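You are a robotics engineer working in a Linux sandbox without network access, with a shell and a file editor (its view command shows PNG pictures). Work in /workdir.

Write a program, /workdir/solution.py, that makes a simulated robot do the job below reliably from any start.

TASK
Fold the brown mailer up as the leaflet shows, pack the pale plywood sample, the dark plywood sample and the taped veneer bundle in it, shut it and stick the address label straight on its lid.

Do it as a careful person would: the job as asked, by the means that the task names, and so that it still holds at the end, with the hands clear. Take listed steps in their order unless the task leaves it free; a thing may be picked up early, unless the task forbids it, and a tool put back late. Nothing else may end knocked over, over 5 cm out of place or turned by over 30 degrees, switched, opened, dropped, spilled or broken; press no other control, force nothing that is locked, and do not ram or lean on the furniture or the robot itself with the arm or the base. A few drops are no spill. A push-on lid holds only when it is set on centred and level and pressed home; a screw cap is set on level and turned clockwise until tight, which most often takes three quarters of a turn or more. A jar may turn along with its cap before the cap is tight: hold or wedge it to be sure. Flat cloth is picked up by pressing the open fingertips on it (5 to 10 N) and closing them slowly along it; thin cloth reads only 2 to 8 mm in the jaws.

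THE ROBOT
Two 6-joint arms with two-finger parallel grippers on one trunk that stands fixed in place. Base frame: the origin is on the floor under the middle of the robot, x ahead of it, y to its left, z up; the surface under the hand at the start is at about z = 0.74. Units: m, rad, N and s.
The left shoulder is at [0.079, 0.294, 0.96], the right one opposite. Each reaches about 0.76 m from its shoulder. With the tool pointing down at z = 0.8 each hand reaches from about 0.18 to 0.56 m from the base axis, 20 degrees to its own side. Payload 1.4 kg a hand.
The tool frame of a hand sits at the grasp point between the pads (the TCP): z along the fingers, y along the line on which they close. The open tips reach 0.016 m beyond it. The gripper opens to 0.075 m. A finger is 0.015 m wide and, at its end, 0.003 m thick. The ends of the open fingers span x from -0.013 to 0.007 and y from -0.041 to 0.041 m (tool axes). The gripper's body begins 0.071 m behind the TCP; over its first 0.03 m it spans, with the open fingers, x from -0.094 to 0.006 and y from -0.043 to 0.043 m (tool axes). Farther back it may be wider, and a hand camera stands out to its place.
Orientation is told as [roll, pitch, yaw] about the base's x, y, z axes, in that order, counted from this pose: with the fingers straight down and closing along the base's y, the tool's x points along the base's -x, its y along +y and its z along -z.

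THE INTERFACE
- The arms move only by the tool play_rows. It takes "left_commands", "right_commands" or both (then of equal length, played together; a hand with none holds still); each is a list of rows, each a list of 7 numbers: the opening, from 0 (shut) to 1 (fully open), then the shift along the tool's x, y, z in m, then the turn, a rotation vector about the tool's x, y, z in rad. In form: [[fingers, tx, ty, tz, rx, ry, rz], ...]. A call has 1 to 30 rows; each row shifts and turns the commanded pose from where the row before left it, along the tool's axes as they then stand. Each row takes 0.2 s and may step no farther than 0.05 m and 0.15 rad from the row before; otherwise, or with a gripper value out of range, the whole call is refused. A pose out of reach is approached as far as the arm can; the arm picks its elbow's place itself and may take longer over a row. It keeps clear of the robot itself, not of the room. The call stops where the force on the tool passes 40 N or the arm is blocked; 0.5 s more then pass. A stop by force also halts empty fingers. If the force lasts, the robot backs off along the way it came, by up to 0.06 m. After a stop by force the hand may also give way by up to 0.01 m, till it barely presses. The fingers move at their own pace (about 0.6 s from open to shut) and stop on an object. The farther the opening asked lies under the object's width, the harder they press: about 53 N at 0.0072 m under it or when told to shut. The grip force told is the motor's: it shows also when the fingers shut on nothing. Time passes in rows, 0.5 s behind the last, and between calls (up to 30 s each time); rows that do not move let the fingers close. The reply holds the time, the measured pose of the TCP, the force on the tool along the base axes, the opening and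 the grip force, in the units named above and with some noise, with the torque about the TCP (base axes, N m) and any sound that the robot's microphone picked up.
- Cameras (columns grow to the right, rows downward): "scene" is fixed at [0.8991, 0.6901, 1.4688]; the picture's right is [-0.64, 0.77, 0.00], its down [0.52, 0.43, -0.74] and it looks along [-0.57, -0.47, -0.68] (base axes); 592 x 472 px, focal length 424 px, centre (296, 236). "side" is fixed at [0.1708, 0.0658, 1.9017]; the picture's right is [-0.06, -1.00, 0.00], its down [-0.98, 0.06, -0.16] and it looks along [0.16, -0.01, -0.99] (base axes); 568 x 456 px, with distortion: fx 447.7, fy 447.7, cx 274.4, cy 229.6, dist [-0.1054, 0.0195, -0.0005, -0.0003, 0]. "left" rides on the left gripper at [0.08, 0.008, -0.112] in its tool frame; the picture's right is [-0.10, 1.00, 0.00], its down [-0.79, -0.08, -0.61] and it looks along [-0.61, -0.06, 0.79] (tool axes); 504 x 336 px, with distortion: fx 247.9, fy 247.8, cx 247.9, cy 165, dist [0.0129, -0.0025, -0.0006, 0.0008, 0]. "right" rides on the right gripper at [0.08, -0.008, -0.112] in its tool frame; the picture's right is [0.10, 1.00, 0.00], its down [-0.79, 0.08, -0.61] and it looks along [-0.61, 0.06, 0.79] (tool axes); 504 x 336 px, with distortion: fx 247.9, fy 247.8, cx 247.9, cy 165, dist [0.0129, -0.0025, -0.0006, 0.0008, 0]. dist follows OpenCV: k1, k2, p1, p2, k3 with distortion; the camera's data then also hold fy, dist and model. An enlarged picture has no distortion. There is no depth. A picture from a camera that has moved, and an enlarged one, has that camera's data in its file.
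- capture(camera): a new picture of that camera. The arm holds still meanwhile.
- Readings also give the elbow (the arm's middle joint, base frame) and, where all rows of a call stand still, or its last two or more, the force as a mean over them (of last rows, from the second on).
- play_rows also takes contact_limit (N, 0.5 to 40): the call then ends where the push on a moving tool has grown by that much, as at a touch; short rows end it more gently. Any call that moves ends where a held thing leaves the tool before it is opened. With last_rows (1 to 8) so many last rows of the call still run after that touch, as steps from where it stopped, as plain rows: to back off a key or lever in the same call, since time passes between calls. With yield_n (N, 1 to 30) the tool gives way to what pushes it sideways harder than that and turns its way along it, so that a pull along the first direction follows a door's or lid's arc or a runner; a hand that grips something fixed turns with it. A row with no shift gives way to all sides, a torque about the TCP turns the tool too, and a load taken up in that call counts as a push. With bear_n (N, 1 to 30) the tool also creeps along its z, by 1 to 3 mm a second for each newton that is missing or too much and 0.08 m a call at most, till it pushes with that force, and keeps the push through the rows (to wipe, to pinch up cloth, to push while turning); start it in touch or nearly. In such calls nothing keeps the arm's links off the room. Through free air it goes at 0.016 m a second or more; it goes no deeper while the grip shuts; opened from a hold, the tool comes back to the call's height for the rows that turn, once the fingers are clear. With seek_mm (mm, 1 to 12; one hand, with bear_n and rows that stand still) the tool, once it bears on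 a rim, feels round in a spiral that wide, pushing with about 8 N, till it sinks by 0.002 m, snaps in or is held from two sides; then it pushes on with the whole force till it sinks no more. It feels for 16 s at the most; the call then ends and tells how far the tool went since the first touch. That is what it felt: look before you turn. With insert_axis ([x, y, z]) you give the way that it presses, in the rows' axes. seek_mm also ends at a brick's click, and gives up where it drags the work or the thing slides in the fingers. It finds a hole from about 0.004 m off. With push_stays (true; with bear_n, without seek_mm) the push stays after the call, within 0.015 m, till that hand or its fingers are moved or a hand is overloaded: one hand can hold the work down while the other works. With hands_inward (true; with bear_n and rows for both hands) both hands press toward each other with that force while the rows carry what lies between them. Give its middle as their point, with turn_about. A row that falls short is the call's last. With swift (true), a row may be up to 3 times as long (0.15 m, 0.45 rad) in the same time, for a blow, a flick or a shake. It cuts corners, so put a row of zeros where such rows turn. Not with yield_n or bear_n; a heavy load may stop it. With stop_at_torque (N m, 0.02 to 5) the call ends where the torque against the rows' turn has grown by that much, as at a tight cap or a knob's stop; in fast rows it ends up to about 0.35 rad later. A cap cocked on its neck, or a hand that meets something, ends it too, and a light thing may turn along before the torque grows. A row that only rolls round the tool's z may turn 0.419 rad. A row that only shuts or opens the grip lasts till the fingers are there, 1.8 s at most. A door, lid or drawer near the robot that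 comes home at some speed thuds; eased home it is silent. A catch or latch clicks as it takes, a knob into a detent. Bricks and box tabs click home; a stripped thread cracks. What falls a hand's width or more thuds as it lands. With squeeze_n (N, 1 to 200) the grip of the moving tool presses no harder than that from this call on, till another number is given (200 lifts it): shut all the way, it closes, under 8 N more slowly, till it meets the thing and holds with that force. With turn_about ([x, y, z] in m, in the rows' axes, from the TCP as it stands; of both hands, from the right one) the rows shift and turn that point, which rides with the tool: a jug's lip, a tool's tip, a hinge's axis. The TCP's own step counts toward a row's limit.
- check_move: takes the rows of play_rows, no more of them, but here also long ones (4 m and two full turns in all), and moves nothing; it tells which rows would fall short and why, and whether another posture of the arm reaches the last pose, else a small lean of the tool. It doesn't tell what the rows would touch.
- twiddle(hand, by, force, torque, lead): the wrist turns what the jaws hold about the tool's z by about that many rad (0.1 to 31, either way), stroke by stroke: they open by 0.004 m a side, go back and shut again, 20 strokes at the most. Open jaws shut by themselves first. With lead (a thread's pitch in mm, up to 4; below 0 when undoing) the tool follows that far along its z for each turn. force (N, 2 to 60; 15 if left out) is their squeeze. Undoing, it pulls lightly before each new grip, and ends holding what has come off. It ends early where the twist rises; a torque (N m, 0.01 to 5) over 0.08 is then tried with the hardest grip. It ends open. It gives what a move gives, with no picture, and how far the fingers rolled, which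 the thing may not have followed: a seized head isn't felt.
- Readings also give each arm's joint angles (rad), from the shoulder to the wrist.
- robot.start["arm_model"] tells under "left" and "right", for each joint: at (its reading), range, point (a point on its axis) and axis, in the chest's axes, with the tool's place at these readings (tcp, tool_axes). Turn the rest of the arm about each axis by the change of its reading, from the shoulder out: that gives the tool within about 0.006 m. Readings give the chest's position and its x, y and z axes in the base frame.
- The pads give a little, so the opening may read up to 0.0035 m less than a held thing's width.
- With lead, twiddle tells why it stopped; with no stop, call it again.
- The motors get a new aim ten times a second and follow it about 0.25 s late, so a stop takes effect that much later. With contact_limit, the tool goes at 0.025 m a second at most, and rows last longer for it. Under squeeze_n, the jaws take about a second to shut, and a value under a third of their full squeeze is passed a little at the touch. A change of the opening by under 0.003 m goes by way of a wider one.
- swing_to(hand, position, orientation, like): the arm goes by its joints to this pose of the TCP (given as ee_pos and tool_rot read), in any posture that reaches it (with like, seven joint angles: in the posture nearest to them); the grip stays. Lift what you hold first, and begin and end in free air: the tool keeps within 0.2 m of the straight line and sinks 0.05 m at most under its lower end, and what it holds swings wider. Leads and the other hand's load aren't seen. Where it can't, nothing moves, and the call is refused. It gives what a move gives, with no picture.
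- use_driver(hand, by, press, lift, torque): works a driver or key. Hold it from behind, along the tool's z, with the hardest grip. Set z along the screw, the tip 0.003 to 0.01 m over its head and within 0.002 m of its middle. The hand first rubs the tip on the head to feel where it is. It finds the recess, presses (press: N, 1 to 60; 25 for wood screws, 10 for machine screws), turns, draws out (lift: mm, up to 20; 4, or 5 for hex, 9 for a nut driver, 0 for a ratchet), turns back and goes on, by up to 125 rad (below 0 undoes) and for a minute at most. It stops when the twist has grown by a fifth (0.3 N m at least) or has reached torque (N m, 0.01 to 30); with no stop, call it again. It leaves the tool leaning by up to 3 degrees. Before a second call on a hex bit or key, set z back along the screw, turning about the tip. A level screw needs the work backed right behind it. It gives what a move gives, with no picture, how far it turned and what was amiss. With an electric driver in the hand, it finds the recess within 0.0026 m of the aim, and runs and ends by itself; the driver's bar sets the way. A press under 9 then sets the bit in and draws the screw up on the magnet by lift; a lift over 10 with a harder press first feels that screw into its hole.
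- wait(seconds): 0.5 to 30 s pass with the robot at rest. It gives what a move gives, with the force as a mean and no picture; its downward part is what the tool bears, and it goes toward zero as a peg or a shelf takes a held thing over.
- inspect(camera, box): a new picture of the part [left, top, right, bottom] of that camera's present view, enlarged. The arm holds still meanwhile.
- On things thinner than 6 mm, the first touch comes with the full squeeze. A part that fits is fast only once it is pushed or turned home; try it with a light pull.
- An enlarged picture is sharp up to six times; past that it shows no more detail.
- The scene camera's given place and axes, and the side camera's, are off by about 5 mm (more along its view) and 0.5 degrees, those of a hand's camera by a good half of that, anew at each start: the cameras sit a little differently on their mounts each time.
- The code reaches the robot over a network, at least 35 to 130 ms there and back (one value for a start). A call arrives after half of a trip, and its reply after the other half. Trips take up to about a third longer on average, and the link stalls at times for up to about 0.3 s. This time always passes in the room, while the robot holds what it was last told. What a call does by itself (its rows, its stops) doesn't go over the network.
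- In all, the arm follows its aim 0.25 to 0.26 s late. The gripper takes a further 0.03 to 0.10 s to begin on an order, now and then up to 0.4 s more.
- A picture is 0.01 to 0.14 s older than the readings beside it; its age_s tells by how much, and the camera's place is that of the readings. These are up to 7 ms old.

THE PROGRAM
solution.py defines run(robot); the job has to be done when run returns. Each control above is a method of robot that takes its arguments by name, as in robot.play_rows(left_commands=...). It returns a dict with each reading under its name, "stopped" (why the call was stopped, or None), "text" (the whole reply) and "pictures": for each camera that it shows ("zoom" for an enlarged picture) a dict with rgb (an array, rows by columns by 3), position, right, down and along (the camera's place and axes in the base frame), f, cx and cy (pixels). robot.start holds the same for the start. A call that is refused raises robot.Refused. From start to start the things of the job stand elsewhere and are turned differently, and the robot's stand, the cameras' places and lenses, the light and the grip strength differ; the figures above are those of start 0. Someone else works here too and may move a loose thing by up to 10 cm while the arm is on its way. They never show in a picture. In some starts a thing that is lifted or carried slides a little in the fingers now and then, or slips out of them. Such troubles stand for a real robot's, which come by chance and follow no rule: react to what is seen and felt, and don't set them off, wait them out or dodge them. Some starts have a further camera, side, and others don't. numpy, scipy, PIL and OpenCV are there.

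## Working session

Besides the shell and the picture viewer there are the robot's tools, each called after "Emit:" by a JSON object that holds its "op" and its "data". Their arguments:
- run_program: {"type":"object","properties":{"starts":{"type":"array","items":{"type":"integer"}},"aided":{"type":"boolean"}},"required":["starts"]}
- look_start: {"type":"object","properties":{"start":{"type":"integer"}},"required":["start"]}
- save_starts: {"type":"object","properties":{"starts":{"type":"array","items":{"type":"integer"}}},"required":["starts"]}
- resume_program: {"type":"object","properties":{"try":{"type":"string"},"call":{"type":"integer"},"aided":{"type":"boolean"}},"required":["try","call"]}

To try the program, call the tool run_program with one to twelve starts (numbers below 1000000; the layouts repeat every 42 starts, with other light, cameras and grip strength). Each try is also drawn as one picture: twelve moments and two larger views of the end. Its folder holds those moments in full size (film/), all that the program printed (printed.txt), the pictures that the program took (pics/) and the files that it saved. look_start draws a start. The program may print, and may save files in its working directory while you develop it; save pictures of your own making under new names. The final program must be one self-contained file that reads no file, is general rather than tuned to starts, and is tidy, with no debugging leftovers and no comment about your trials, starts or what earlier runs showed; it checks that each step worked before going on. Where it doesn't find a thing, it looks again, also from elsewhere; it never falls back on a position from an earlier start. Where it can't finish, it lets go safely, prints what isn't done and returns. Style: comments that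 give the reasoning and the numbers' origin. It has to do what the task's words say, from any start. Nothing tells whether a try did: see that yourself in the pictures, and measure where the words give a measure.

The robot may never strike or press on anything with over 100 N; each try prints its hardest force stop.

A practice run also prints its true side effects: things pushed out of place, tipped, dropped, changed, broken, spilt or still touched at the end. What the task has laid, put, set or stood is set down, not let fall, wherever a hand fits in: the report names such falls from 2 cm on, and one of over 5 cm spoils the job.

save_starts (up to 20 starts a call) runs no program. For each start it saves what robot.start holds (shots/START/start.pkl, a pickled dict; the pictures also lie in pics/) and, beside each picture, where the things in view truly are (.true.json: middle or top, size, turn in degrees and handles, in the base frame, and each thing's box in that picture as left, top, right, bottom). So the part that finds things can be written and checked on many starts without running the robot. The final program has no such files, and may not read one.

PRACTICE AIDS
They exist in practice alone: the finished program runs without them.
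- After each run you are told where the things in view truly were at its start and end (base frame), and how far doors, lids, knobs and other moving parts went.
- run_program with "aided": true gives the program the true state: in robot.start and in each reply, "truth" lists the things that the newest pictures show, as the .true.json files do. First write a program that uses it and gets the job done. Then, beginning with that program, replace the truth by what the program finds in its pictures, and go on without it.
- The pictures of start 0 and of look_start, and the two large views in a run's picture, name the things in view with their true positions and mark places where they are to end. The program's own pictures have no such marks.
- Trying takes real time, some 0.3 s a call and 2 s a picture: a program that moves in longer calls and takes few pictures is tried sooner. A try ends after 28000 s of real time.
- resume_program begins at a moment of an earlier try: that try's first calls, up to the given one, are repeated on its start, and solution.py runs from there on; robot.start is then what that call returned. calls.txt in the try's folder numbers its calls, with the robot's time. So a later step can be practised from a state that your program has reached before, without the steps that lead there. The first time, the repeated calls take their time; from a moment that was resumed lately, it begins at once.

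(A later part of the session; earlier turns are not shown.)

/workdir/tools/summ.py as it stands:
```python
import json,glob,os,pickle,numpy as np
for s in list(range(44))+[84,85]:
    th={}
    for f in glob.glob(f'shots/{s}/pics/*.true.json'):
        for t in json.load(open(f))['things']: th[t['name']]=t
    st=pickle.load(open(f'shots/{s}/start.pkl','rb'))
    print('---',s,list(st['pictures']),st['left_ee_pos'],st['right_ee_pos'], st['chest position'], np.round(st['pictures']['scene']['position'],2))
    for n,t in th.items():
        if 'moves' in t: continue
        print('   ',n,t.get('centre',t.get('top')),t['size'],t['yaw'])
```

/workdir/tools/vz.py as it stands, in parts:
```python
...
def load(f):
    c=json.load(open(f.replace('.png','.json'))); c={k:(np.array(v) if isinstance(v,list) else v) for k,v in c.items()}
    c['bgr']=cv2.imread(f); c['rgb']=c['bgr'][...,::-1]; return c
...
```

View /workdir/view/leaf.png

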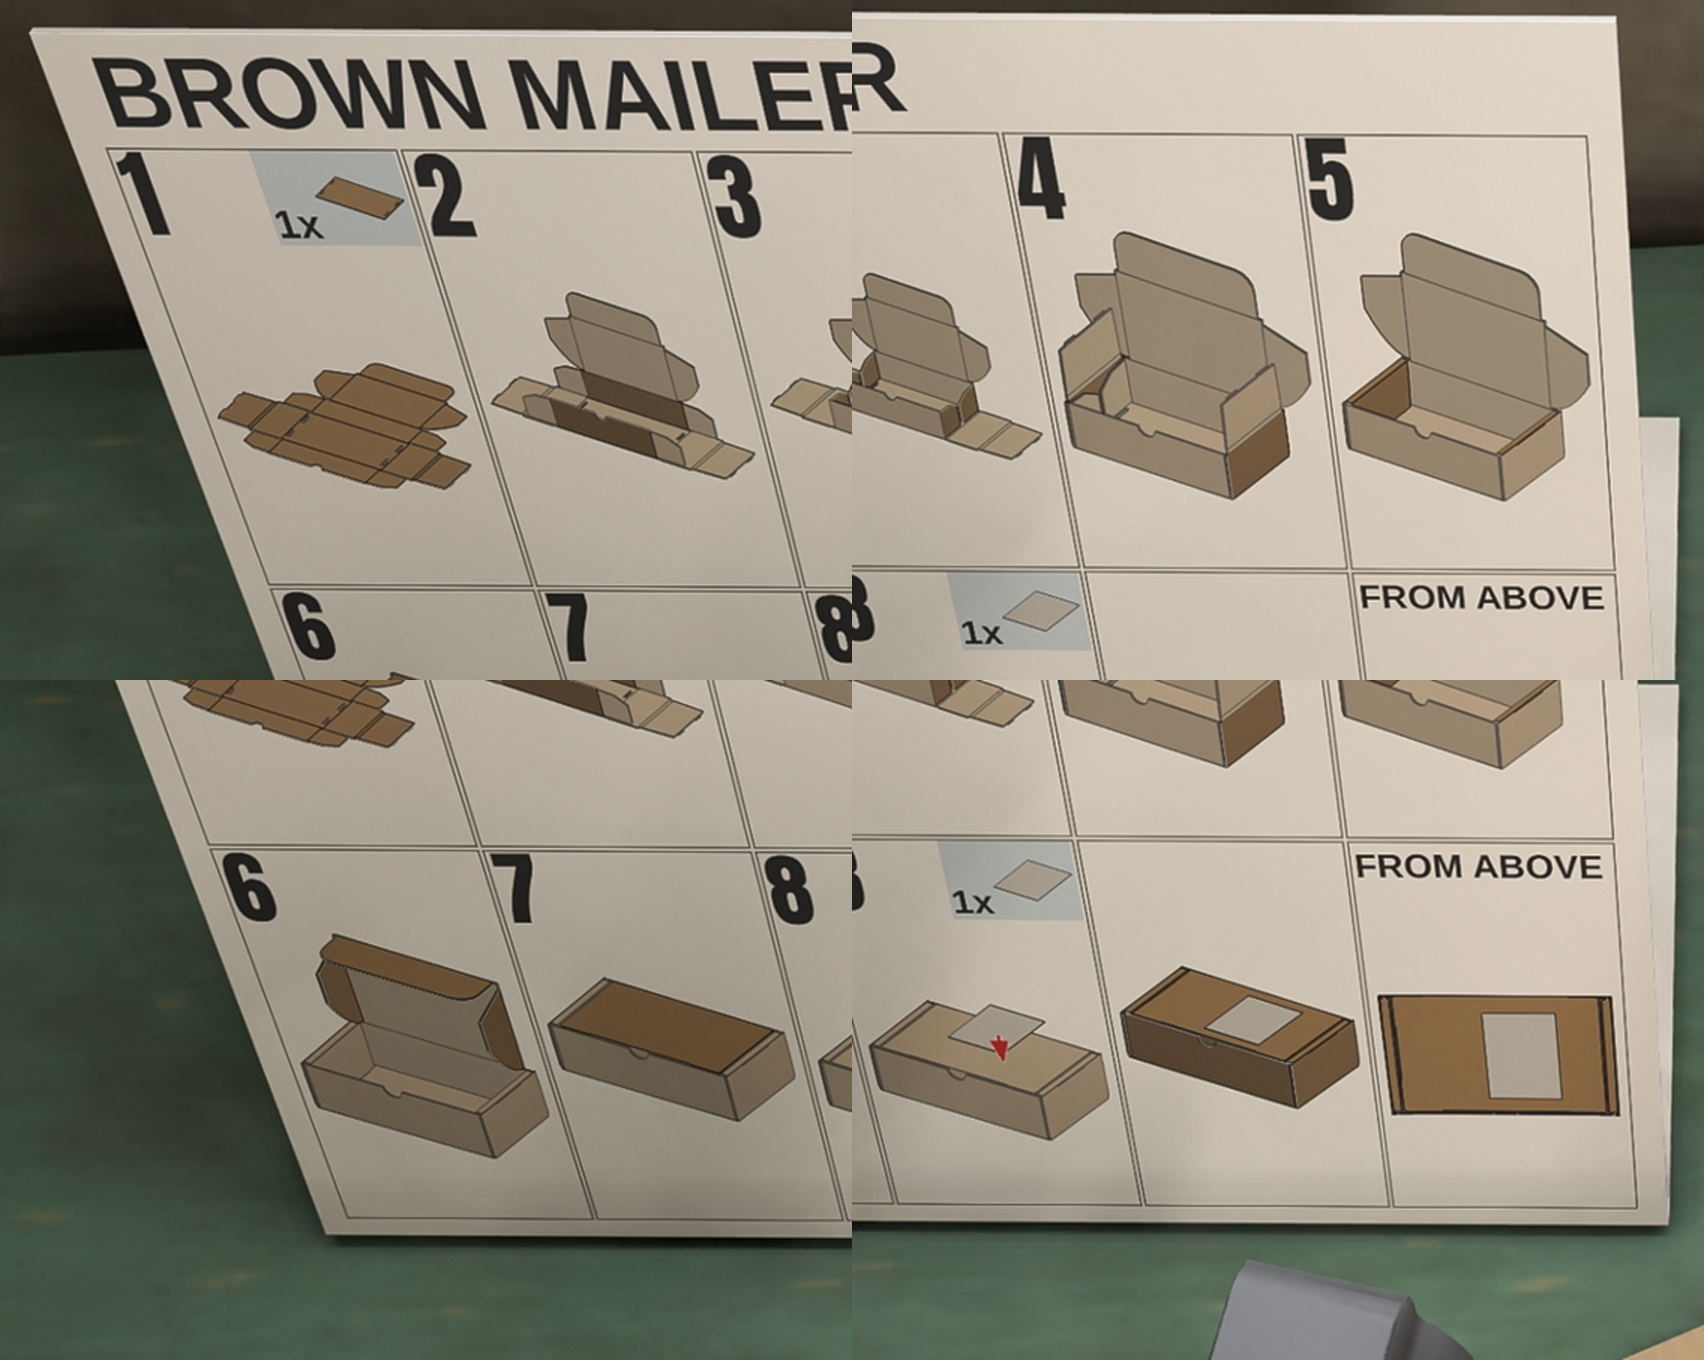

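View /workdir/view/side_a.png

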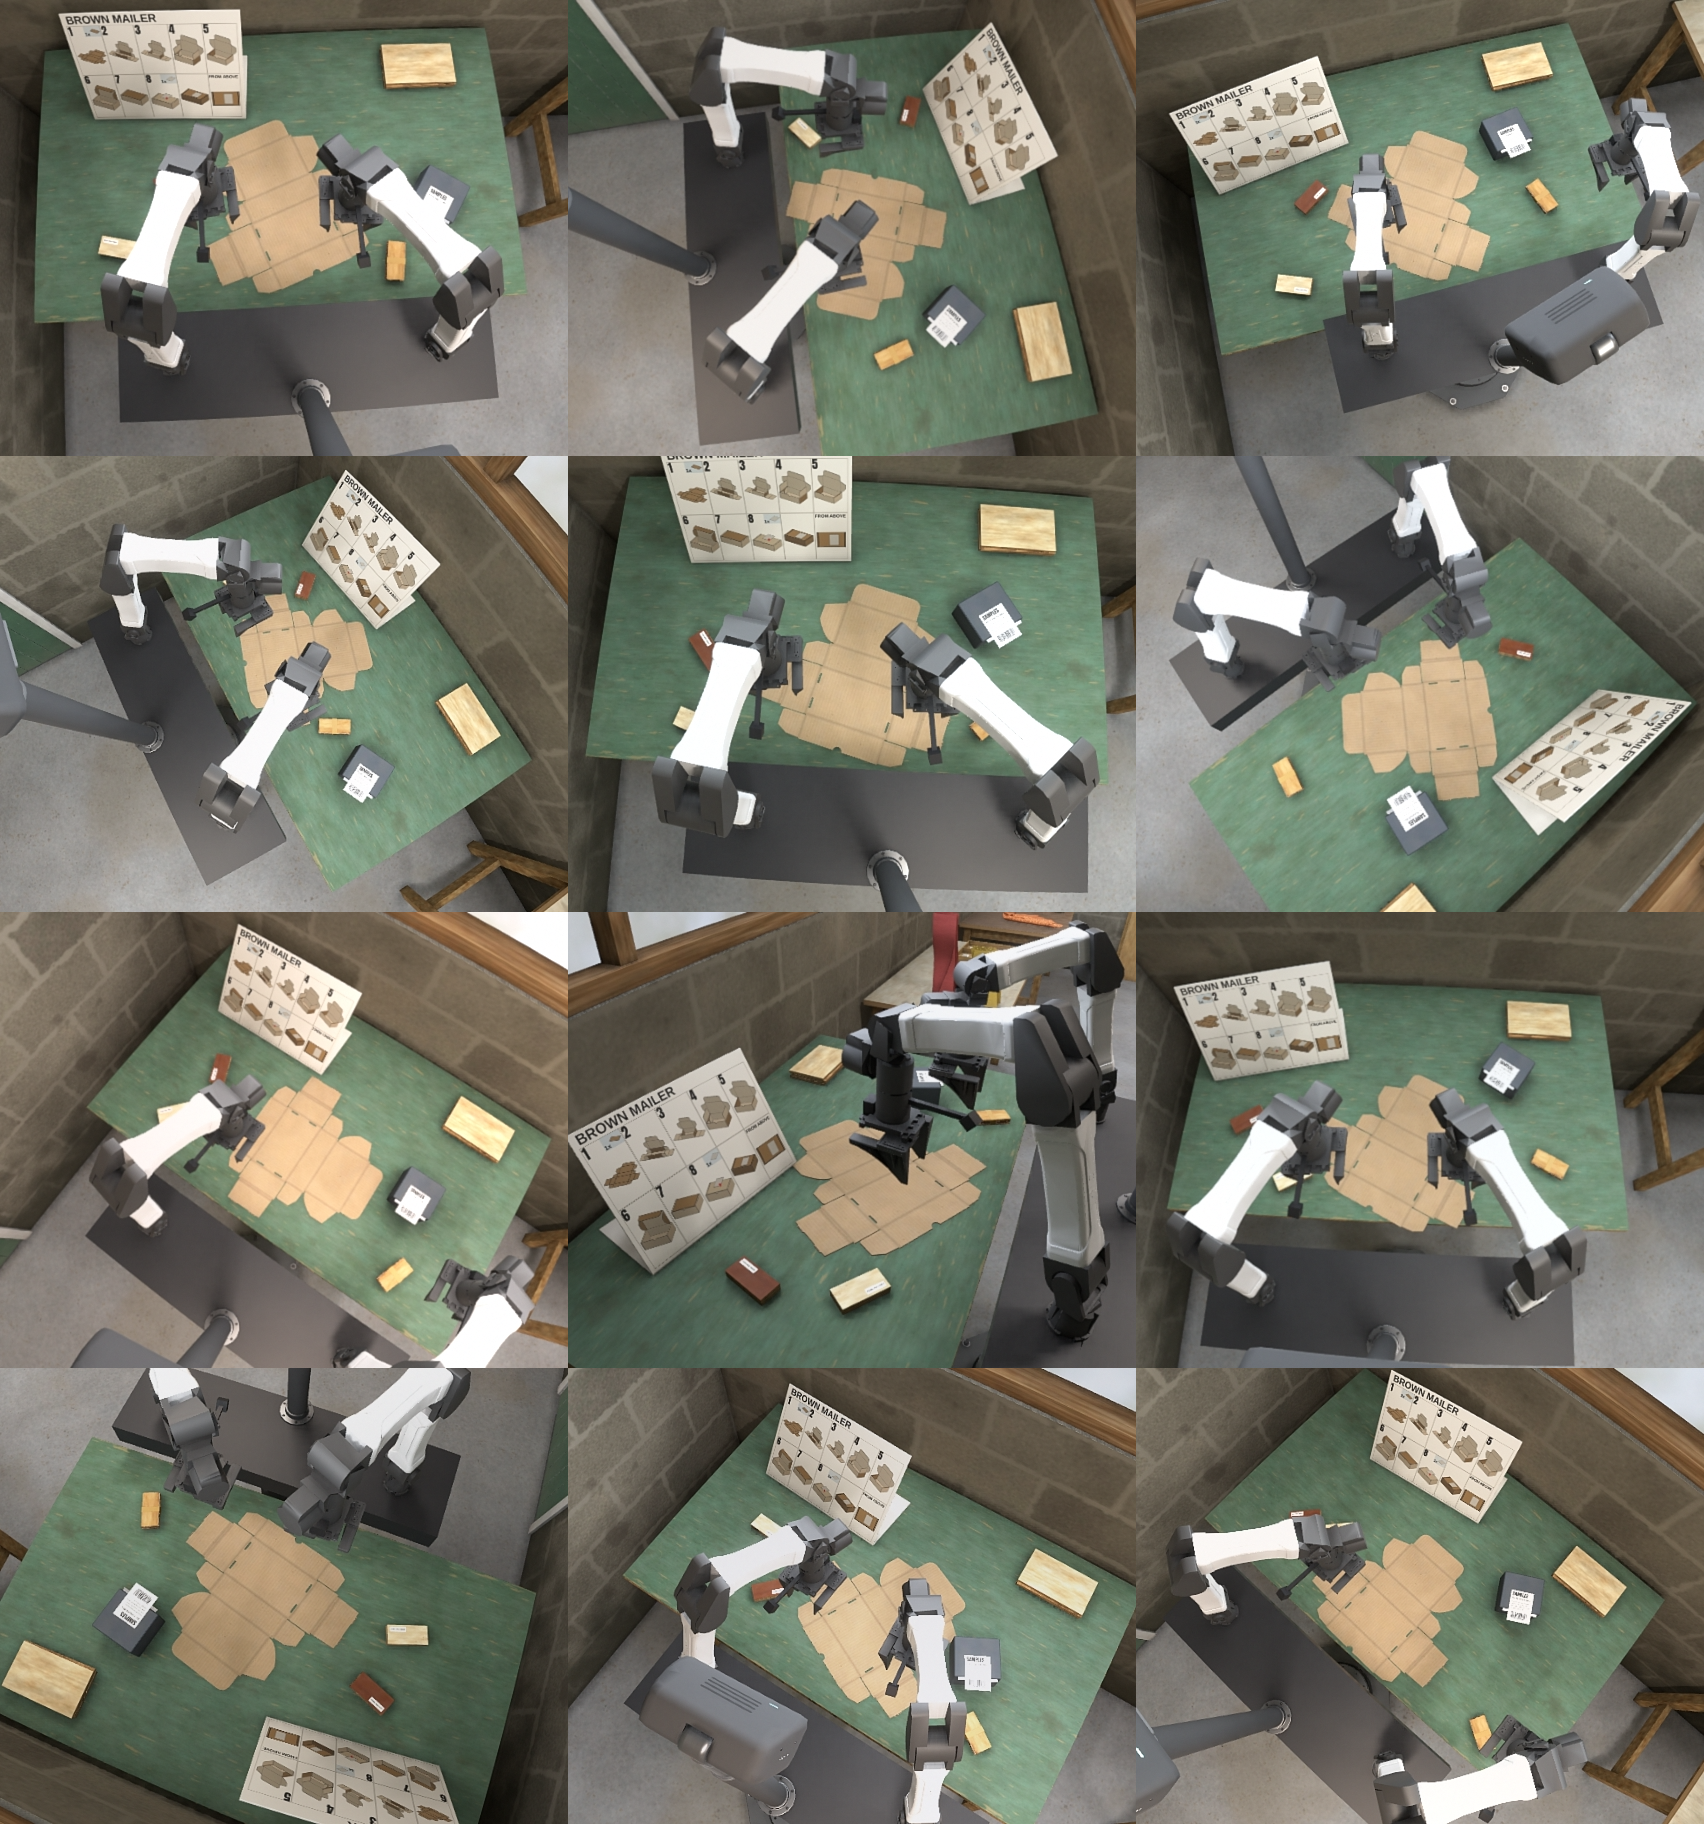

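```bash
cd /workdir; cat runs/027_start41/log.txt; python3 tools/summ.py | head -50; cat shots/41/pics/000_side.true.json | python3 -c "import json,sys; d=json.load(sys.stdin); [print(x) for x in (d if isinstance(d,list) else d.get('things',d))]"
```

```text
above t=3.0 L [-248.6  -81.1  197.8] d[ 1.4 -1.1 -2.2] F[-0.  -0.4 -0.4] o0.0 R [ 56.  -89.3 104. ] d[1.  1.7 4. ] F[ 0.6 -2.4 -0.8] o75.2 box[0. 0. 1.]-88/0 
above t=4.0 R [ 53.4 -85.6  30.9] d[-1.6  2.4  5.9] F[-0.6  0.   0.7] o75.2 box[0. 0. 1.]-88/0 
touch t=5.3 R [ 57.5 -91.6   4.6] d[-2.2  3.5  8.3] F[ 1.5 -2.3  3.8] o75.1 box[0. 0. 2.]-88/0 
press t=6.7 R [ 58.6 -94.3   2.1] d[-31.9  48.1  40.8] F[-0.7 -0.6 20.9] o75.2 box[0. 0. 1.]-88/0 
close t=12.5 R [ 59.  -93.8   2. ] d[-31.4  48.5  40.7] F[-1.2 -0.7 20.3] o67.9 box[-0. -2.  2.]-89/0 
shift t=13.9 R [ 59.7 -60.3   2.3] d[-36.8  67.2  48.5] F[-1.8 -1.5 21. ] o67.8 box[-0. -2.  2.]-89/0 fw=3
tilt t=17.4 R [ 59.6 -54.9   1. ] d[-14.1  10.4  54.2] F[ 0.1 -2.2 21.1] o66.0 box[-0. -2.  1.]-89/0 fw=27
off t=19.5 R [ 55.  -60.2  57. ] d[-0.  -0.2 -3. ] F[-1.4  3.3  0.1] o74.8 box[-0. -1.  2.]-89/0 fw=7
above t=20.3 R [ 52.3 -84.6  31.5] d[-2.7  3.4  6.5] F[-1.3  1.3  1.6] o74.8 box[0. 0. 2.]-89/0 fw=7
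touch t=21.7 R [ 56.5 -91.8   4.9] d[-3.3  3.2  8.7] F[ 0.6 -1.6  3.8] o74.5 box[0. 0. 2.]-89/0 fw=7
press t=23.1 R [ 58.2 -94.1   2.2] d[-33.5  47.6  40.4] F[ 0.3 -2.9 20.9] o74.5 box[0. 0. 2.]-89/0 fw=7
close t=28.8 R [ 58.8 -93.3   2. ] d[-32.9  48.3  40.2] F[-1.4 -1.2 21.4] o66.4 box[-0. -1.  2.]-89/0 fw=7
shift t=30.2 R [ 59.5 -60.2   2.6] d[-38.   66.2  48.5] F[-1.3 -0.8 20.5] o66.2 box[-0. -1.  2.]-89/0 fw=10
tilt t=34.4 R [ 60.  -56.7  -1.1] d[ -5.9 -15.5  64.2] F[-0.6 -3.2 20.3] o59.2 box[0. 0. 1.]-89/0 fw=42 row=1
off t=36.8 R [ 55.2 -59.8  57.9] d[ 0.2  0.2 -2.1] F[-0.8  2.9  0.4] o74.8 box[0. 0. 2.]-89/0 fw=16 row=1
above t=38.4 R [  54.9 -139.    43.8] d[-0.1  1.  -1.2] F[-0.6  1.1 -0.1] o29.8 box[0. 0. 2.]-89/0 fw=16 row=1
under t=40.1 R [  55.9 -117.5   10.4] d[ 0.9 -2.5  2.4] F[ 0.2 -1.6  1.6] o29.8 box[0. 0. 2.]-89/0 fw=16 row=1
fork t=40.9 R [  54.8 -100.2   19.6] d[-0.2 -2.2  1.7] F[ 0.1 -1.3  1.4] o15.0 box[-1.  8.  2.]-88/1 fw=17
fork t=42.1 R [ 49.6 -84.7  34.5] d[-5.4  5.1  4.7] F[ 0.5 -1.1  0.8] o6.8 box[-1. 22.  2.]-92/0 fw=34 row=1
15.1
fork t=44.1 R [ 50.  -84.1  37.9] d[-5.   3.3  3.3] F[-0.6 -0.8 -0.4] o6.8 box[-1. 22.  3.]-92/2 bw=2 fw=34 row=1
13.8
70 t=45.4 R [ 50.3 -74.7  62.4] d[-5.8  5.8  8.8] F[ 0.6 -2.9  0.7] o6.7 box[-2. 22. 13.]-94/8 bw=6 fw=41
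top90 t=47.8 R [ 60.5 -63.2  52.7] d[-6.8 10.5 11.6] F[-0.1 -2.   2.2] o7.6 box[ 2. 17.  7.]-92/3 fw=69 rbe=3 rfe=-2 row=3
[-0.19, -0.27, 0.08]
back t=50.2 R [ 56.9 -82.9  50.4] d[ 0.8  3.4 -0.7] F[-0.8 -0.3  1.1] o5.4 box[ 4. 13.  6.]-92/2 bw=1 fw=49 rbe=2 rfe=-2 row=1
open t=51.8 R [ 57.4 -90.7  46.6] d[ 1.3  0.7 -1.6] F[-0.5  1.6  0. ] o60.1 box[ 5. 13.  2.]-92/0 fw=34 rbe=1 rfe=-2
centre t=53.7 R [ 54.6 -82.5  36.1] d[-0.4 -2.   1.7] F[ 0.  -1.   0.7] o53.0 box[0. 0. 2.]-92/0 fw=34 rbe=1 rfe=-2
grip t=56.0 R [ 46.  -66.7  52.7] d[-9.  13.8 18.3] F[-0.9  1.3  1.7] o2.3 box[-4. 25.  4.]-93/1 bw=1 fw=56 rbe=1 rfe=-1
drag t=58.3 R [ 43.7 -69.4  65.1] d[-7.8 12.2  8.2] F[0.2 1.4 0.7] o2.3 box[-2. 17.  7.]-93/4 bw=4 fw=63 rbe=1 rfe=-1
top115 t=61.5 R [ 49.3 -30.9  51. ] d[-9.2  3.5  8. ] F[ 1.7 -1.9  2.3] o2.3 box[-4. 11.  2.]-91/0 fw=113 low=1 rbe=1 rfe=-1
[0.33, -0.17, -0.07]
back t=63.8 R [ 47.7 -68.6  61.4] d[-3.7  3.2  1.9] F[ 0.2  0.2 -0.9] o2.3 box[-1.  4.  4.]-91/2 bw=2 fw=78 low=1 rbe=1 rfe=-1
open t=65.3 R [ 50.9 -77.5  57.2] d[-0.6  0.4 -1. ] F[-0.5  1.1  0.5] o60.1 box[0. 4. 2.]-91/0 fw=57 rbe=1 rfe=-1
centre t=67.0 R [ 52.7 -76.8  37.5] d[-2.3  0.7  1.6] F[1.8 1.  0.8] o52.4 box[0. 0. 2.]-91/0 fw=57 rbe=1 rfe=-1
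grip t=69.2 R [ 51.8 -74.1  39.3] d[-3.2  3.4  3.3] F[ 1.   1.4 -0.4] o2.5 box[1. 5. 2.]-92/0 fw=66 rbe=1 rfe=-1
drag t=70.2 R [ 49.5 -68.2  42.8] d[-2.7  3.9  1.3] F[ 0.1 -0.5  0. ] o2.5 box[-1.  6.  3.]-93/1 fw=75 rbe=1 rfe=-1
top135 t=73.2 R [ 51.1 -29.4  27.2] d[-5.4 -5.  14.9] F[ 1.6 -3.3  2.7] o2.5 box[-6.  8.  1.]-91/0 fw=134 rbe=1 rfe=-1
[0.16, -0.1, 0.02]
back t=75.5 R [ 50.5 -56.3  42.1] d[-1.8  2.9 -0.7] F[-1.5  2.1 -0.3] o2.5 box[-2.  4.  2.]-92/1 bw=1 fw=94 rbe=1 rfe=-1
open t=77.1 R [ 51.7 -63.8  41.1] d[-0.5 -0.2 -1.7] F[-0.2  2.4 -0.9] o60.0 box[-1.  5.  2.]-92/0 fw=69 rbe=1 rfe=-1
centre t=78.3 R [ 54.8 -68.4  37.3] d[-0.2  1.3 -1.3] F[-0.9  1.4 -1. ] o52.0 box[0. 0. 2.]-92/0 fw=69 rbe=1 rfe=-1
grip t=80.7 R [ 52.7 -66.7  39.1] d[-2.3  3.1  0.5] F[-0.3  1.  -0.3] o2.3 box[-1.  3.  2.]-93/0 fw=79 rbe=1 rfe=-1
drag t=81.7 R [ 54.4 -61.   41.4] d[-0.6  2.2  1.7] F[ 0.7 -2.8  1.5] o2.1 box[1. 3. 4.]-92/2 bw=1 fw=87 rbe=1 rfe=-1
top148 t=84.7 R [ 51.3 -23.7  27.1] d[-8.9  0.6 27.2] F[ 0.7 -5.1  9.6] o2.2 box[-8. 12.  6.]-91/4 bw=4 fw=141 lfe=-6 rbe=1 rfe=-6
[-0.02, -0.79, 0.14]
back t=87.1 R [ 53.4 -50.4  38.2] d[-1.5  3.4 -0.9] F[-0.2  3.4 -1.9] o2.1 box[0. 5. 3.]-92/1 bw=1 fw=102 lfe=-1 rbe=1 rfe=-1
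open t=88.7 R [ 54.7 -57.2  38.1] d[-0.2  0.6 -1.6] F[-0.1  1.  -0.9] o60.7 box[0. 5. 1.]-92/0 fw=77 lfe=-1 rbe=1 rfe=-1
centre t=89.8 R [ 54.2 -65.   38.2] d[-0.8  0.  -1.1] F[-0.3  2.2 -2.5] o52.5 box[0. 0. 1.]-92/0 fw=77 lfe=-1 rbe=1 rfe=-1
grip t=92.2 R [ 53.7 -64.2  38.8] d[-1.3  0.8 -0.6] F[-1.   1.3  0.4] o2.3 box[1. 1. 2.]-93/0 fw=87 lfe=-1 rbe=1 rfe=-1
--- 0 ['scene', 'right', 'left', 'side'] [0.3472, 0.1861, 0.9561] [0.3207, -0.0901, 0.9564] [-0.0001, -0.0, 0.96] [0.9  0.69 1.47]
    brown mailer [0.357, -0.001, 0.741] [0.206, 0.123, 0.003] -69.0
    pale plywood sample [0.334, 0.464, 0.749] [0.1, 0.048, 0.018] 77.0
    brown mailer inside [0.361, 0.001, 0.743] [0.162, 0.096] -69.0
    dark plywood sample [0.476, 0.33, 0.749] [0.1, 0.048, 0.018] -155.0
    taped veneer bundle [0.26, -0.249, 0.749] [0.101, 0.048, 0.018] -9.0
    address label [0.382, -0.344, 0.815] [0.066, 0.09, 0.0] -123.0
--- 1 ['scene', 'right', 'left', 'side'] [0.3098, 0.2457, 0.9929] [0.2661, -0.0656, 1.0005] [0.0002, 0.0001, 0.9599] [ 0.16 -0.71  1.43]
    brown mailer [0.419, 0.118, 0.741] [0.206, 0.123, 0.003] 160.0
    pale plywood sample [0.266, 0.405, 0.749] [0.1, 0.048, 0.018] 127.0
    brown mailer inside [0.418, 0.115, 0.743] [0.162, 0.096] 160.0
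    dark plywood sample [0.612, 0.439, 0.749] [0.1, 0.048, 0.018] -114.0
    taped veneer bundle [0.43, -0.291, 0.749] [0.101, 0.048, 0.018] 15.0
    address label [0.573, -0.235, 0.815] [0.066, 0.09, 0.0] -53.0
--- 2 ['scene', 'right', 'left', 'side'] [0.3225, 0.2267, 0.9558] [0.2983, -0.3964, 0.9538] [0.0001, 0.0, 0.9599] [0.06 0.89 1.51]
    brown mailer [0.379, 0.147, 0.741] [0.206, 0.123, 0.003] -125.0
    pale plywood sample [0.293, 0.505, 0.749] [0.1, 0.048, 0.018] -111.0
    brown mailer inside [0.382, 0.145, 0.743] [0.162, 0.096] -125.0
    dark plywood sample [0.538, 0.403, 0.749] [0.1, 0.048, 0.018] -56.0
    taped veneer bundle [0.368, -0.26, 0.749] [0.101, 0.048, 0.018] -161.0
    address label [0.535, -0.213, 0.815] [0.066, 0.09, 0.0] -81.0
--- 3 ['scene', 'right', 'left', 'side'] [0.3079, 0.1319, 1.0044] [0.3054, -0.1334, 0.9864] [-0.0001, 0.0, 0.9598] [-0.34  0.8   1.59]
    brown mailer [0.421, 0.058, 0.741] [0.206, 0.123, 0.003] -110.0
    pale plywood sample [0.432, 0.393, 0.749] [0.1, 0.048, 0.018] 18.0
    brown mailer inside [0.425, 0.057, 0.743] [0.162, 0.096] -110.0
    dark plywood sample [0.627, 0.249, 0.749] [0.1, 0.048, 0.018] -138.0
    taped veneer bundle [0.456, -0.226, 0.749] [0.101, 0.048, 0.018] -31.0
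    address label [0.426, -0.408, 0.815] [0.066, 0.09, 0.0] -64.0
--- 4 ['scene', 'right', 'left', 'side'] [0.3062, 0.247, 0.9551] [0.2699, -0.0344, 0.957] [0.0, 0.0001, 0.9599] [0.09 0.85 1.96]
    brown mailer [0.322, 0.089, 0.741] [0.206, 0.123, 0.003] -105.0
    pale plywood sample [0.249, 0.47, 0.749] [0.1, 0.048, 0.018] -109.0
    brown mailer inside [0.326, 0.088, 0.743] [0.162, 0.096] -105.0
    dark plywood sample [0.434, 0.461, 0.749] [0.1, 0.048, 0.018] 38.0
    taped veneer bundle [0.294, -0.247, 0.749] [0.101, 0.048, 0.018] 131.0
    address label [0.515, -0.251, 0.815] [0.066, 0.09, 0.0] -56.0
--- 5 ['scene', 'right', 'left', 'side'] [0.3462, 0.1883, 0.9566] [0.262, -0.074, 0.9962] [0.0, 0.0, 0.9599] [ 0.09 -0.74  1.46]
    brown mailer [0.513, 0.09, 0.741] [0.206, 0.123, 0.003] 146.0
    pale plywood sample [0.33, 0.344, 0.749] [0.1, 0.048, 0.018] 159.0
    brown mailer inside [0.511, 0.086, 0.743] [0.162, 0.096] 146.0
    dark plywood sample [0.494, 0.38, 0.749] [0.1, 0.048, 0.018] 36.0
    taped veneer bundle [0.368, -0.365, 0.749] [0.101, 0.048, 0.018] -10.0
    address label [0.641, -0.166, 0.815] [0.066, 0.09, 0.0] -98.0
--- 6 ['scene', 'right', 'left', 'side'] [0.3125, 0.24, 0.9551] [0.2959, -0.4047, 0.9529] [-0.0, -0.0001, 0.96] [-0.24  0.72  1.41]
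    brown mailer [0.47, 0.152, 0.741] [0.206, 0.123, 0.003] -179.0
    pale plywood sample [0.347, 0.494, 0.749] [0.1, 0.048, 0.018] 139.0
    brown mailer inside [0.47, 0.148, 0.743] [0.162, 0.096] -179.0
    dark plywood sample [0.55, 0.467, 0.749] [0.1, 0.048, 0.018] -157.0
    taped veneer bundle [0.325, -0.322, 0.749] [0.101, 0.048, 0.018] 160.0
    address label [0.508, -0.25, 0.815] [0.066, 0.09, 0.0] -90.0
    label feeder [0.546, -0.25, 0.777] [0.12, 0.118, 0.075] -90.0
{'name': 'brown mailer', 'centre': [0.462, -0.021, 0.741], 'size': [0.206, 0.123, 0.003], 'yaw': -88.0, 'tilt': 0, 'foot_top_z': [0.74, 0.743], 'box': [195, 203, 277, 265]}
{'name': 'pale plywood sample', 'centre': [0.571, 0.234, 0.749], 'size': [0.1, 0.048, 0.018], 'yaw': 124.0, 'tilt': 0, 'foot_top_z': [0.74, 0.758], 'box': [315, 223, 349, 261]}
{'name': 'brown mailer inside', 'top': [0.466, -0.02, 0.743], 'size': [0.162, 0.096], 'yaw': -88.0}
{'name': 'dark plywood sample', 'centre': [0.401, 0.331, 0.749], 'size': [0.1, 0.048, 0.018], 'yaw': 1.0, 'tilt': 0, 'foot_top_z': [0.74, 0.758], 'box': [330, 159, 358, 196]}
{'name': 'taped veneer bundle', 'centre': [0.371, -0.337, 0.749], 'size': [0.101, 0.048, 0.018], 'yaw': 48.0, 'tilt': 0, 'foot_top_z': [0.74, 0.758], 'box': [102, 222, 141, 250]}
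{'name': 'address label', 'centre': [0.66, -0.33, 0.815], 'size': [0.066, 0.09, 0.0], 'yaw': -74.0, 'tilt': 0, 'foot_top_z': [0.814, 0.816], 'box': [124, 311, 163, 354]}
{'name': 'brown mailer left front ear', 'centre': [0.367, 0.104, 0.741], 'handles': [[0.37, 0.126, 0.741]], 'moves': 'turns', 'axis': [1.0, 0.03, 0.0], 'pivot': [0.365, 0.077, 0.741], 'now': -0.0, 'shut_open': [90.0, 0.0], 'box': [255, 181, 280, 202]}
{'name': 'brown mailer front wall', 'centre': [0.369, -0.023, 0.741], 'moves': 'turns', 'axis': [-0.03, 1.0, 0.0], 'pivot': [0.4, -0.022, 0.741], 'now': 0.0, 'shut_open': [90.0, 0.0], 'box': [189, 183, 261, 224]}
{'name': 'brown mailer left outer wall', 'centre': [0.458, 0.114, 0.741], 'moves': 'turns', 'axis': [1.0, 0.03, 0.0], 'pivot': [0.459, 0.083, 0.741], 'now': 0.0, 'shut_open': [90.0, 0.0], 'box': [263, 195, 298, 241]}
{'name': 'brown mailer left wall top', 'centre': [0.457, 0.149, 0.741], 'moves': 'turns', 'axis': [1.0, 0.03, 0.0], 'pivot': [0.457, 0.146, 0.741], 'now': 0.0, 'shut_open': [90.0, 0.0], 'box': [283, 196, 299, 233]}
{'name': 'brown mailer left inner wall', 'centre': [0.456, 0.184, 0.741], 'handles': [[0.455, 0.207, 0.741]], 'moves': 'turns', 'axis': [1.0, 0.03, 0.0], 'pivot': [0.457, 0.153, 0.741], 'now': 0.0, 'shut_open': [90.0, 0.0], 'box': [286, 189, 319, 232]}
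{'name': 'brown mailer right front ear', 'centre': [0.374, -0.15, 0.741], 'handles': [[0.378, -0.172, 0.741]], 'moves': 'turns', 'axis': [-1.0, -0.03, 0.0], 'pivot': [0.371, -0.123, 0.741], 'now': -0.0, 'shut_open': [90.0, 0.0], 'box': [173, 206, 195, 230]}
{'name': 'brown mailer left back ear', 'centre': [0.55, 0.109, 0.741], 'handles': [[0.545, 0.131, 0.741]], 'moves': 'turns', 'axis': [1.0, 0.03, 0.0], 'pivot': [0.553, 0.082, 0.741], 'now': 0.0, 'shut_open': [90.0, 0.0], 'box': [276, 237, 300, 261]}
{'name': 'brown mailer right outer wall', 'centre': [0.466, -0.155, 0.741], 'moves': 'turns', 'axis': [-1.0, -0.03, 0.0], 'pivot': [0.465, -0.124, 0.741], 'now': 0.0, 'shut_open': [90.0, 0.0], 'box': [173, 225, 208, 273]}
{'name': 'brown mailer right wall top', 'centre': [0.467, -0.19, 0.741], 'moves': 'turns', 'axis': [-1.0, -0.03, 0.0], 'pivot': [0.467, -0.187, 0.741], 'now': 0.0, 'shut_open': [90.0, 0.0], 'box': [173, 233, 186, 272]}
{'name': 'brown mailer right inner wall', 'centre': [0.468, -0.225, 0.741], 'handles': [[0.468, -0.248, 0.741]], 'moves': 'turns', 'axis': [-1.0, -0.03, 0.0], 'pivot': [0.467, -0.194, 0.741], 'now': 0.0, 'shut_open': [90.0, 0.0], 'box': [153, 234, 184, 278]}Traceback (most recent call last):
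  File "/workdir/tools/summ.py", line 10, in <module>
    print('   ',n,t.get('centre',t.get('top')),t['size'],t['yaw'])
    ~~~~~^^^^^^^^^^^^^^^^^^^^^^^^^^^^^^^^^^^^^^^^^^^^^^^^^^^^^^^^^
BrokenPipeError: [Errno 32] Broken pipe
```

View /workdir/runs/027_start41/film.png

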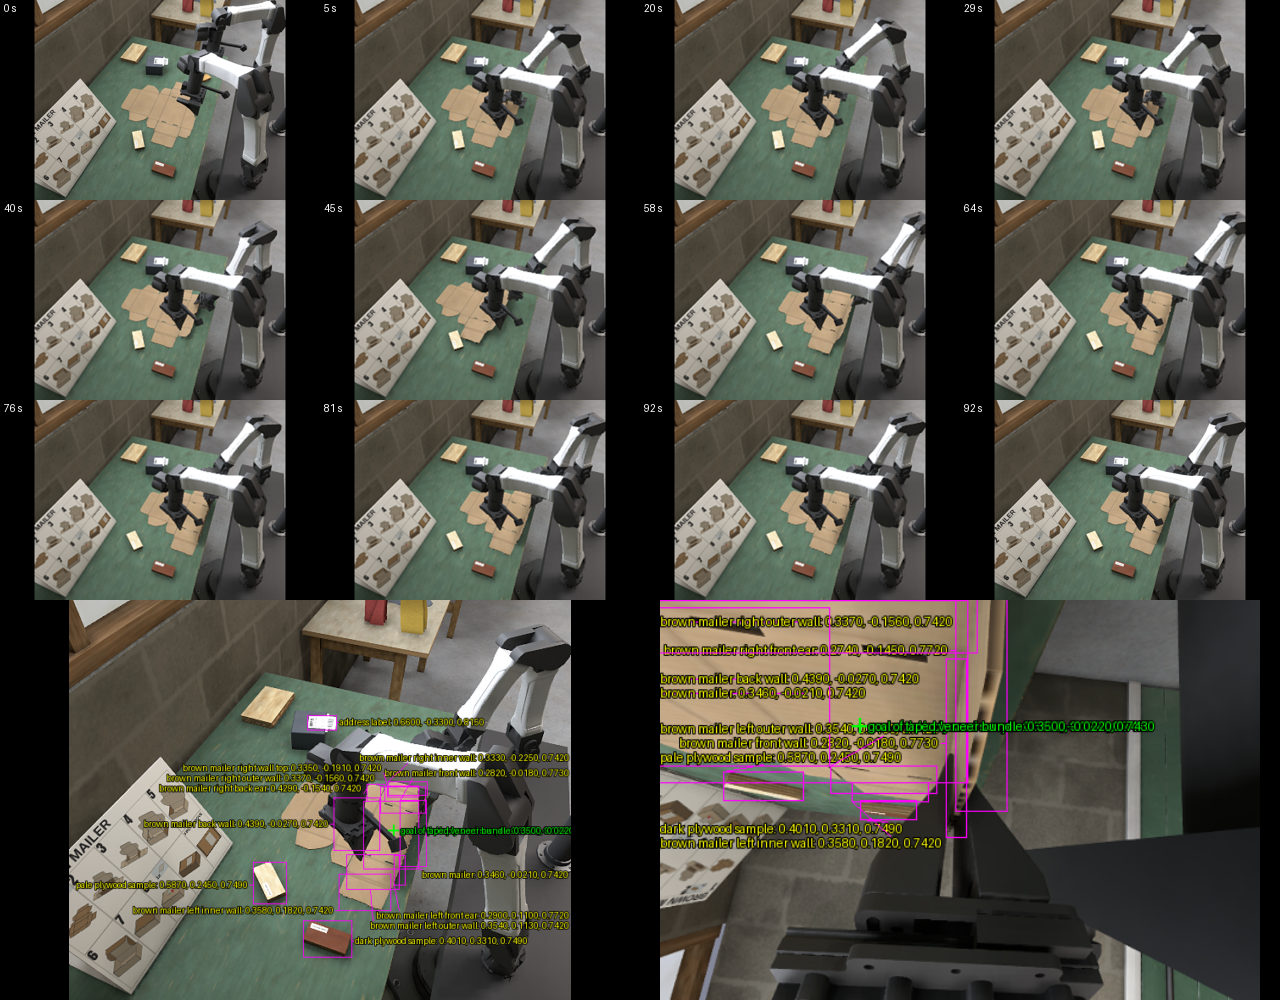

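```bash
cd /workdir; ls runs/007_start0/pics runs/006_start0/pics | head -60; cat src/x0.py | head -40; python3 -c "
import pickle
st=pickle.load(open('shots/0/start.pkl','rb'))
print(st['arm_model']['right'])
print(st.keys())
"
```

```text
runs/006_start0/pics:
000_left.json
000_left.png
000_right.json
000_right.png
000_scene.json
000_scene.png
000_side.json
000_side.png
006_zoom.json
006_zoom.png
007_zoom.json
007_zoom.png
008_zoom.json
008_zoom.png
009_zoom.json
009_zoom.png
010_zoom.json
010_zoom.png
013_zoom.json
013_zoom.png
017_zoom.json
017_zoom.png
021_zoom.json
021_zoom.png
025_zoom.json
025_zoom.png
028_zoom.json
028_zoom.png
032_zoom.json
032_zoom.png
034_left.json
034_left.png

runs/007_start0/pics:
000_left.json
000_left.png
000_right.json
000_right.png
000_scene.json
000_scene.png
000_side.json
000_side.png
006_zoom.json
006_zoom.png
007_zoom.json
007_zoom.png
008_left.json
008_left.png
012_zoom.json
012_zoom.png
013_zoom.json
013_zoom.png
014_left.json
014_left.png
018_zoom.json
018_zoom.png
019_zoom.json
019_zoom.png
020_left.json
import numpy as np, cv2, time
from scipy.spatial.transform import Rotation as Rot
np.set_printoptions(precision=4,suppress=True,linewidth=200)
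R0=np.diag([-1.,1.,-1.])
def rpy(r,p,y): return Rot.from_euler('xyz',[r,p,y]).as_matrix()@R0
class B:
    def __init__(s,robot):
        s.r=robot; s.last=robot.start
        s.cmd={h:s.pose(h) for h in('left','right')}; s.g={'left':1.,'right':1.}
    def pose(s,h): return np.array(s.last[h+'_ee_pos']),rpy(*s.last[h+'_tool_rot'])
    def rows(s,h,p,R,g,n):
        p0,Rc=s.cmd[h]; rv=Rot.from_matrix(Rc.T@R).as_rotvec()/n; out=[]
        for i in range(n):
            out.append([g]+list(Rc.T@(p-p0)/n)+list(rv)); Rc=Rc@Rot.from_rotvec(rv).as_matrix()
        return out
    def go(s,v=0.04,**k):
        T={h:k.pop(h) for h in('left','right') if h in k}; n=1
        for h,(p,R,g) in T.items():
            n=max(n,int(np.ceil(np.linalg.norm(np.array(p)-s.cmd[h][0])/v)),int(np.ceil(Rot.from_matrix(s.cmd[h][1].T@R).magnitude()/0.14)))
        a={h+'_commands':s.rows(h,np.array(p),R,g,n) for h,(p,R,g) in T.items()}
        s.last=s.r.play_rows(**a,**k)
        for h,(p,R,g) in T.items():
            s.cmd[h]=(np.array(p),R); q,Q=s.pose(h)
            print(h,'err',(q-p)*1000,np.degrees(Rot.from_matrix(Q@R.T).as_rotvec()),s.last[h+'_force'],s.last['stopped'],s.last['t'])
def proj(c,P):
    d=np.array(P)-c['position']; z=d@c['along']; x=d@c['right']/z; y=d@c['down']/z
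    if 'dist' in c:
        k=c['dist']; r2=x*x+y*y; f=1+k[0]*r2+k[1]*r2*r2; x,y=x*f,y*f
    return np.array([c['cx']+c['f']*x,c['cy']+c['f']*y]),z
def zoom(b,cam,P,w):
    c=b.r.start['pictures'][cam]; u,z=proj(c,P); h=w*c['f']/z/2
    return b.r.inspect(camera=cam,box=[int(u[0]-h),int(u[1]-h*.8),int(u[0]+h),int(u[1]+h*.8)])
def run(robot):
    b=B(robot); t0=time.time()
    b.go(left=([0.3,0.52,0.98],rpy(0,0,0.5),1),right=([0.25,-0.5,0.98],rpy(0,0,-0.5),1))
    print(b.last['text']); print(b.last.keys(), b.last['pictures'].keys()); print([t['name'] for t in b.last['truth']] if isinstance(b.last['truth'],list) else b.last['truth'].keys())
    for i in range(3):
        b.last=robot.play_rows(left_commands=[[1,0,0,0,0,0,0]]); print(b.last['left_ee_pos'],b.last['left_tool_rot'],b.last['t'],time.time()-t0)
    zoom(b,'side',[0.42,0.02,0.74],0.66)
    for P in ([0.3,0.14],[0.38,-0.12],[0.5,0.13],[0.55,-0.03]): zoom(b,'side',P+[0.74],0.3)
{'at': [0.60022, 0.37333, 0.0, 1.47376, 1.28753, 1.56294, 0.59778], 'range': [[-2.58309, 3.01942], [-1.53589, 2.05949], [0.0, 0.0], [0.03491, 3.05433], [-1.53589, 1.53589], [0.03491, 3.10669], [-2.05949, 2.05949]], 'point': [[0.06, -0.3, -0.0409], [0.0765, -0.2887, 0.0], [0.0765, -0.2887, 0.0], [0.156, -0.2343, 0.2458], [0.364, -0.0919, 0.2367], [0.397, -0.0693, 0.163], [0.3645, -0.0913, 0.1274]], 'axis': [[0.0, 0.0, 1.0], [-0.5648, 0.8252, 0.0], [0.0, 0.0, 0.0], [-0.5648, 0.8252, 0.0], [-0.5648, 0.8252, 0.0], [-0.8252, -0.5648, -0.007], [0.0014, 0.0104, -0.9999]], 'slides': [False, False, False, False, False, False, False], 'tcp': [0.3206, -0.09, -0.0036], 'tool_axes': [[-1.0, -0.0024, -0.0014], [-0.0024, 0.9999, 0.0104], [0.0014, 0.0104, -0.9999]]}
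dict_keys(['stopped', 'text', 't', 'left_ee_pos', 'left_tool_rot', 'left_force', 'left_wrist_torque', 'left_opening', 'left_grasp_force', 'left_joint angles', 'left_elbow', 'right_ee_pos', 'right_tool_rot', 'right_force', 'right_wrist_torque', 'right_opening', 'right_grasp_force', 'right_joint angles', 'right_elbow', 'chest position', 'chest axes', 'pictures', 'arm_model'])
```

```bash
cd /workdir; python3 tools/vz.py 007_start0 "" : 4 450
```

```text
12
```

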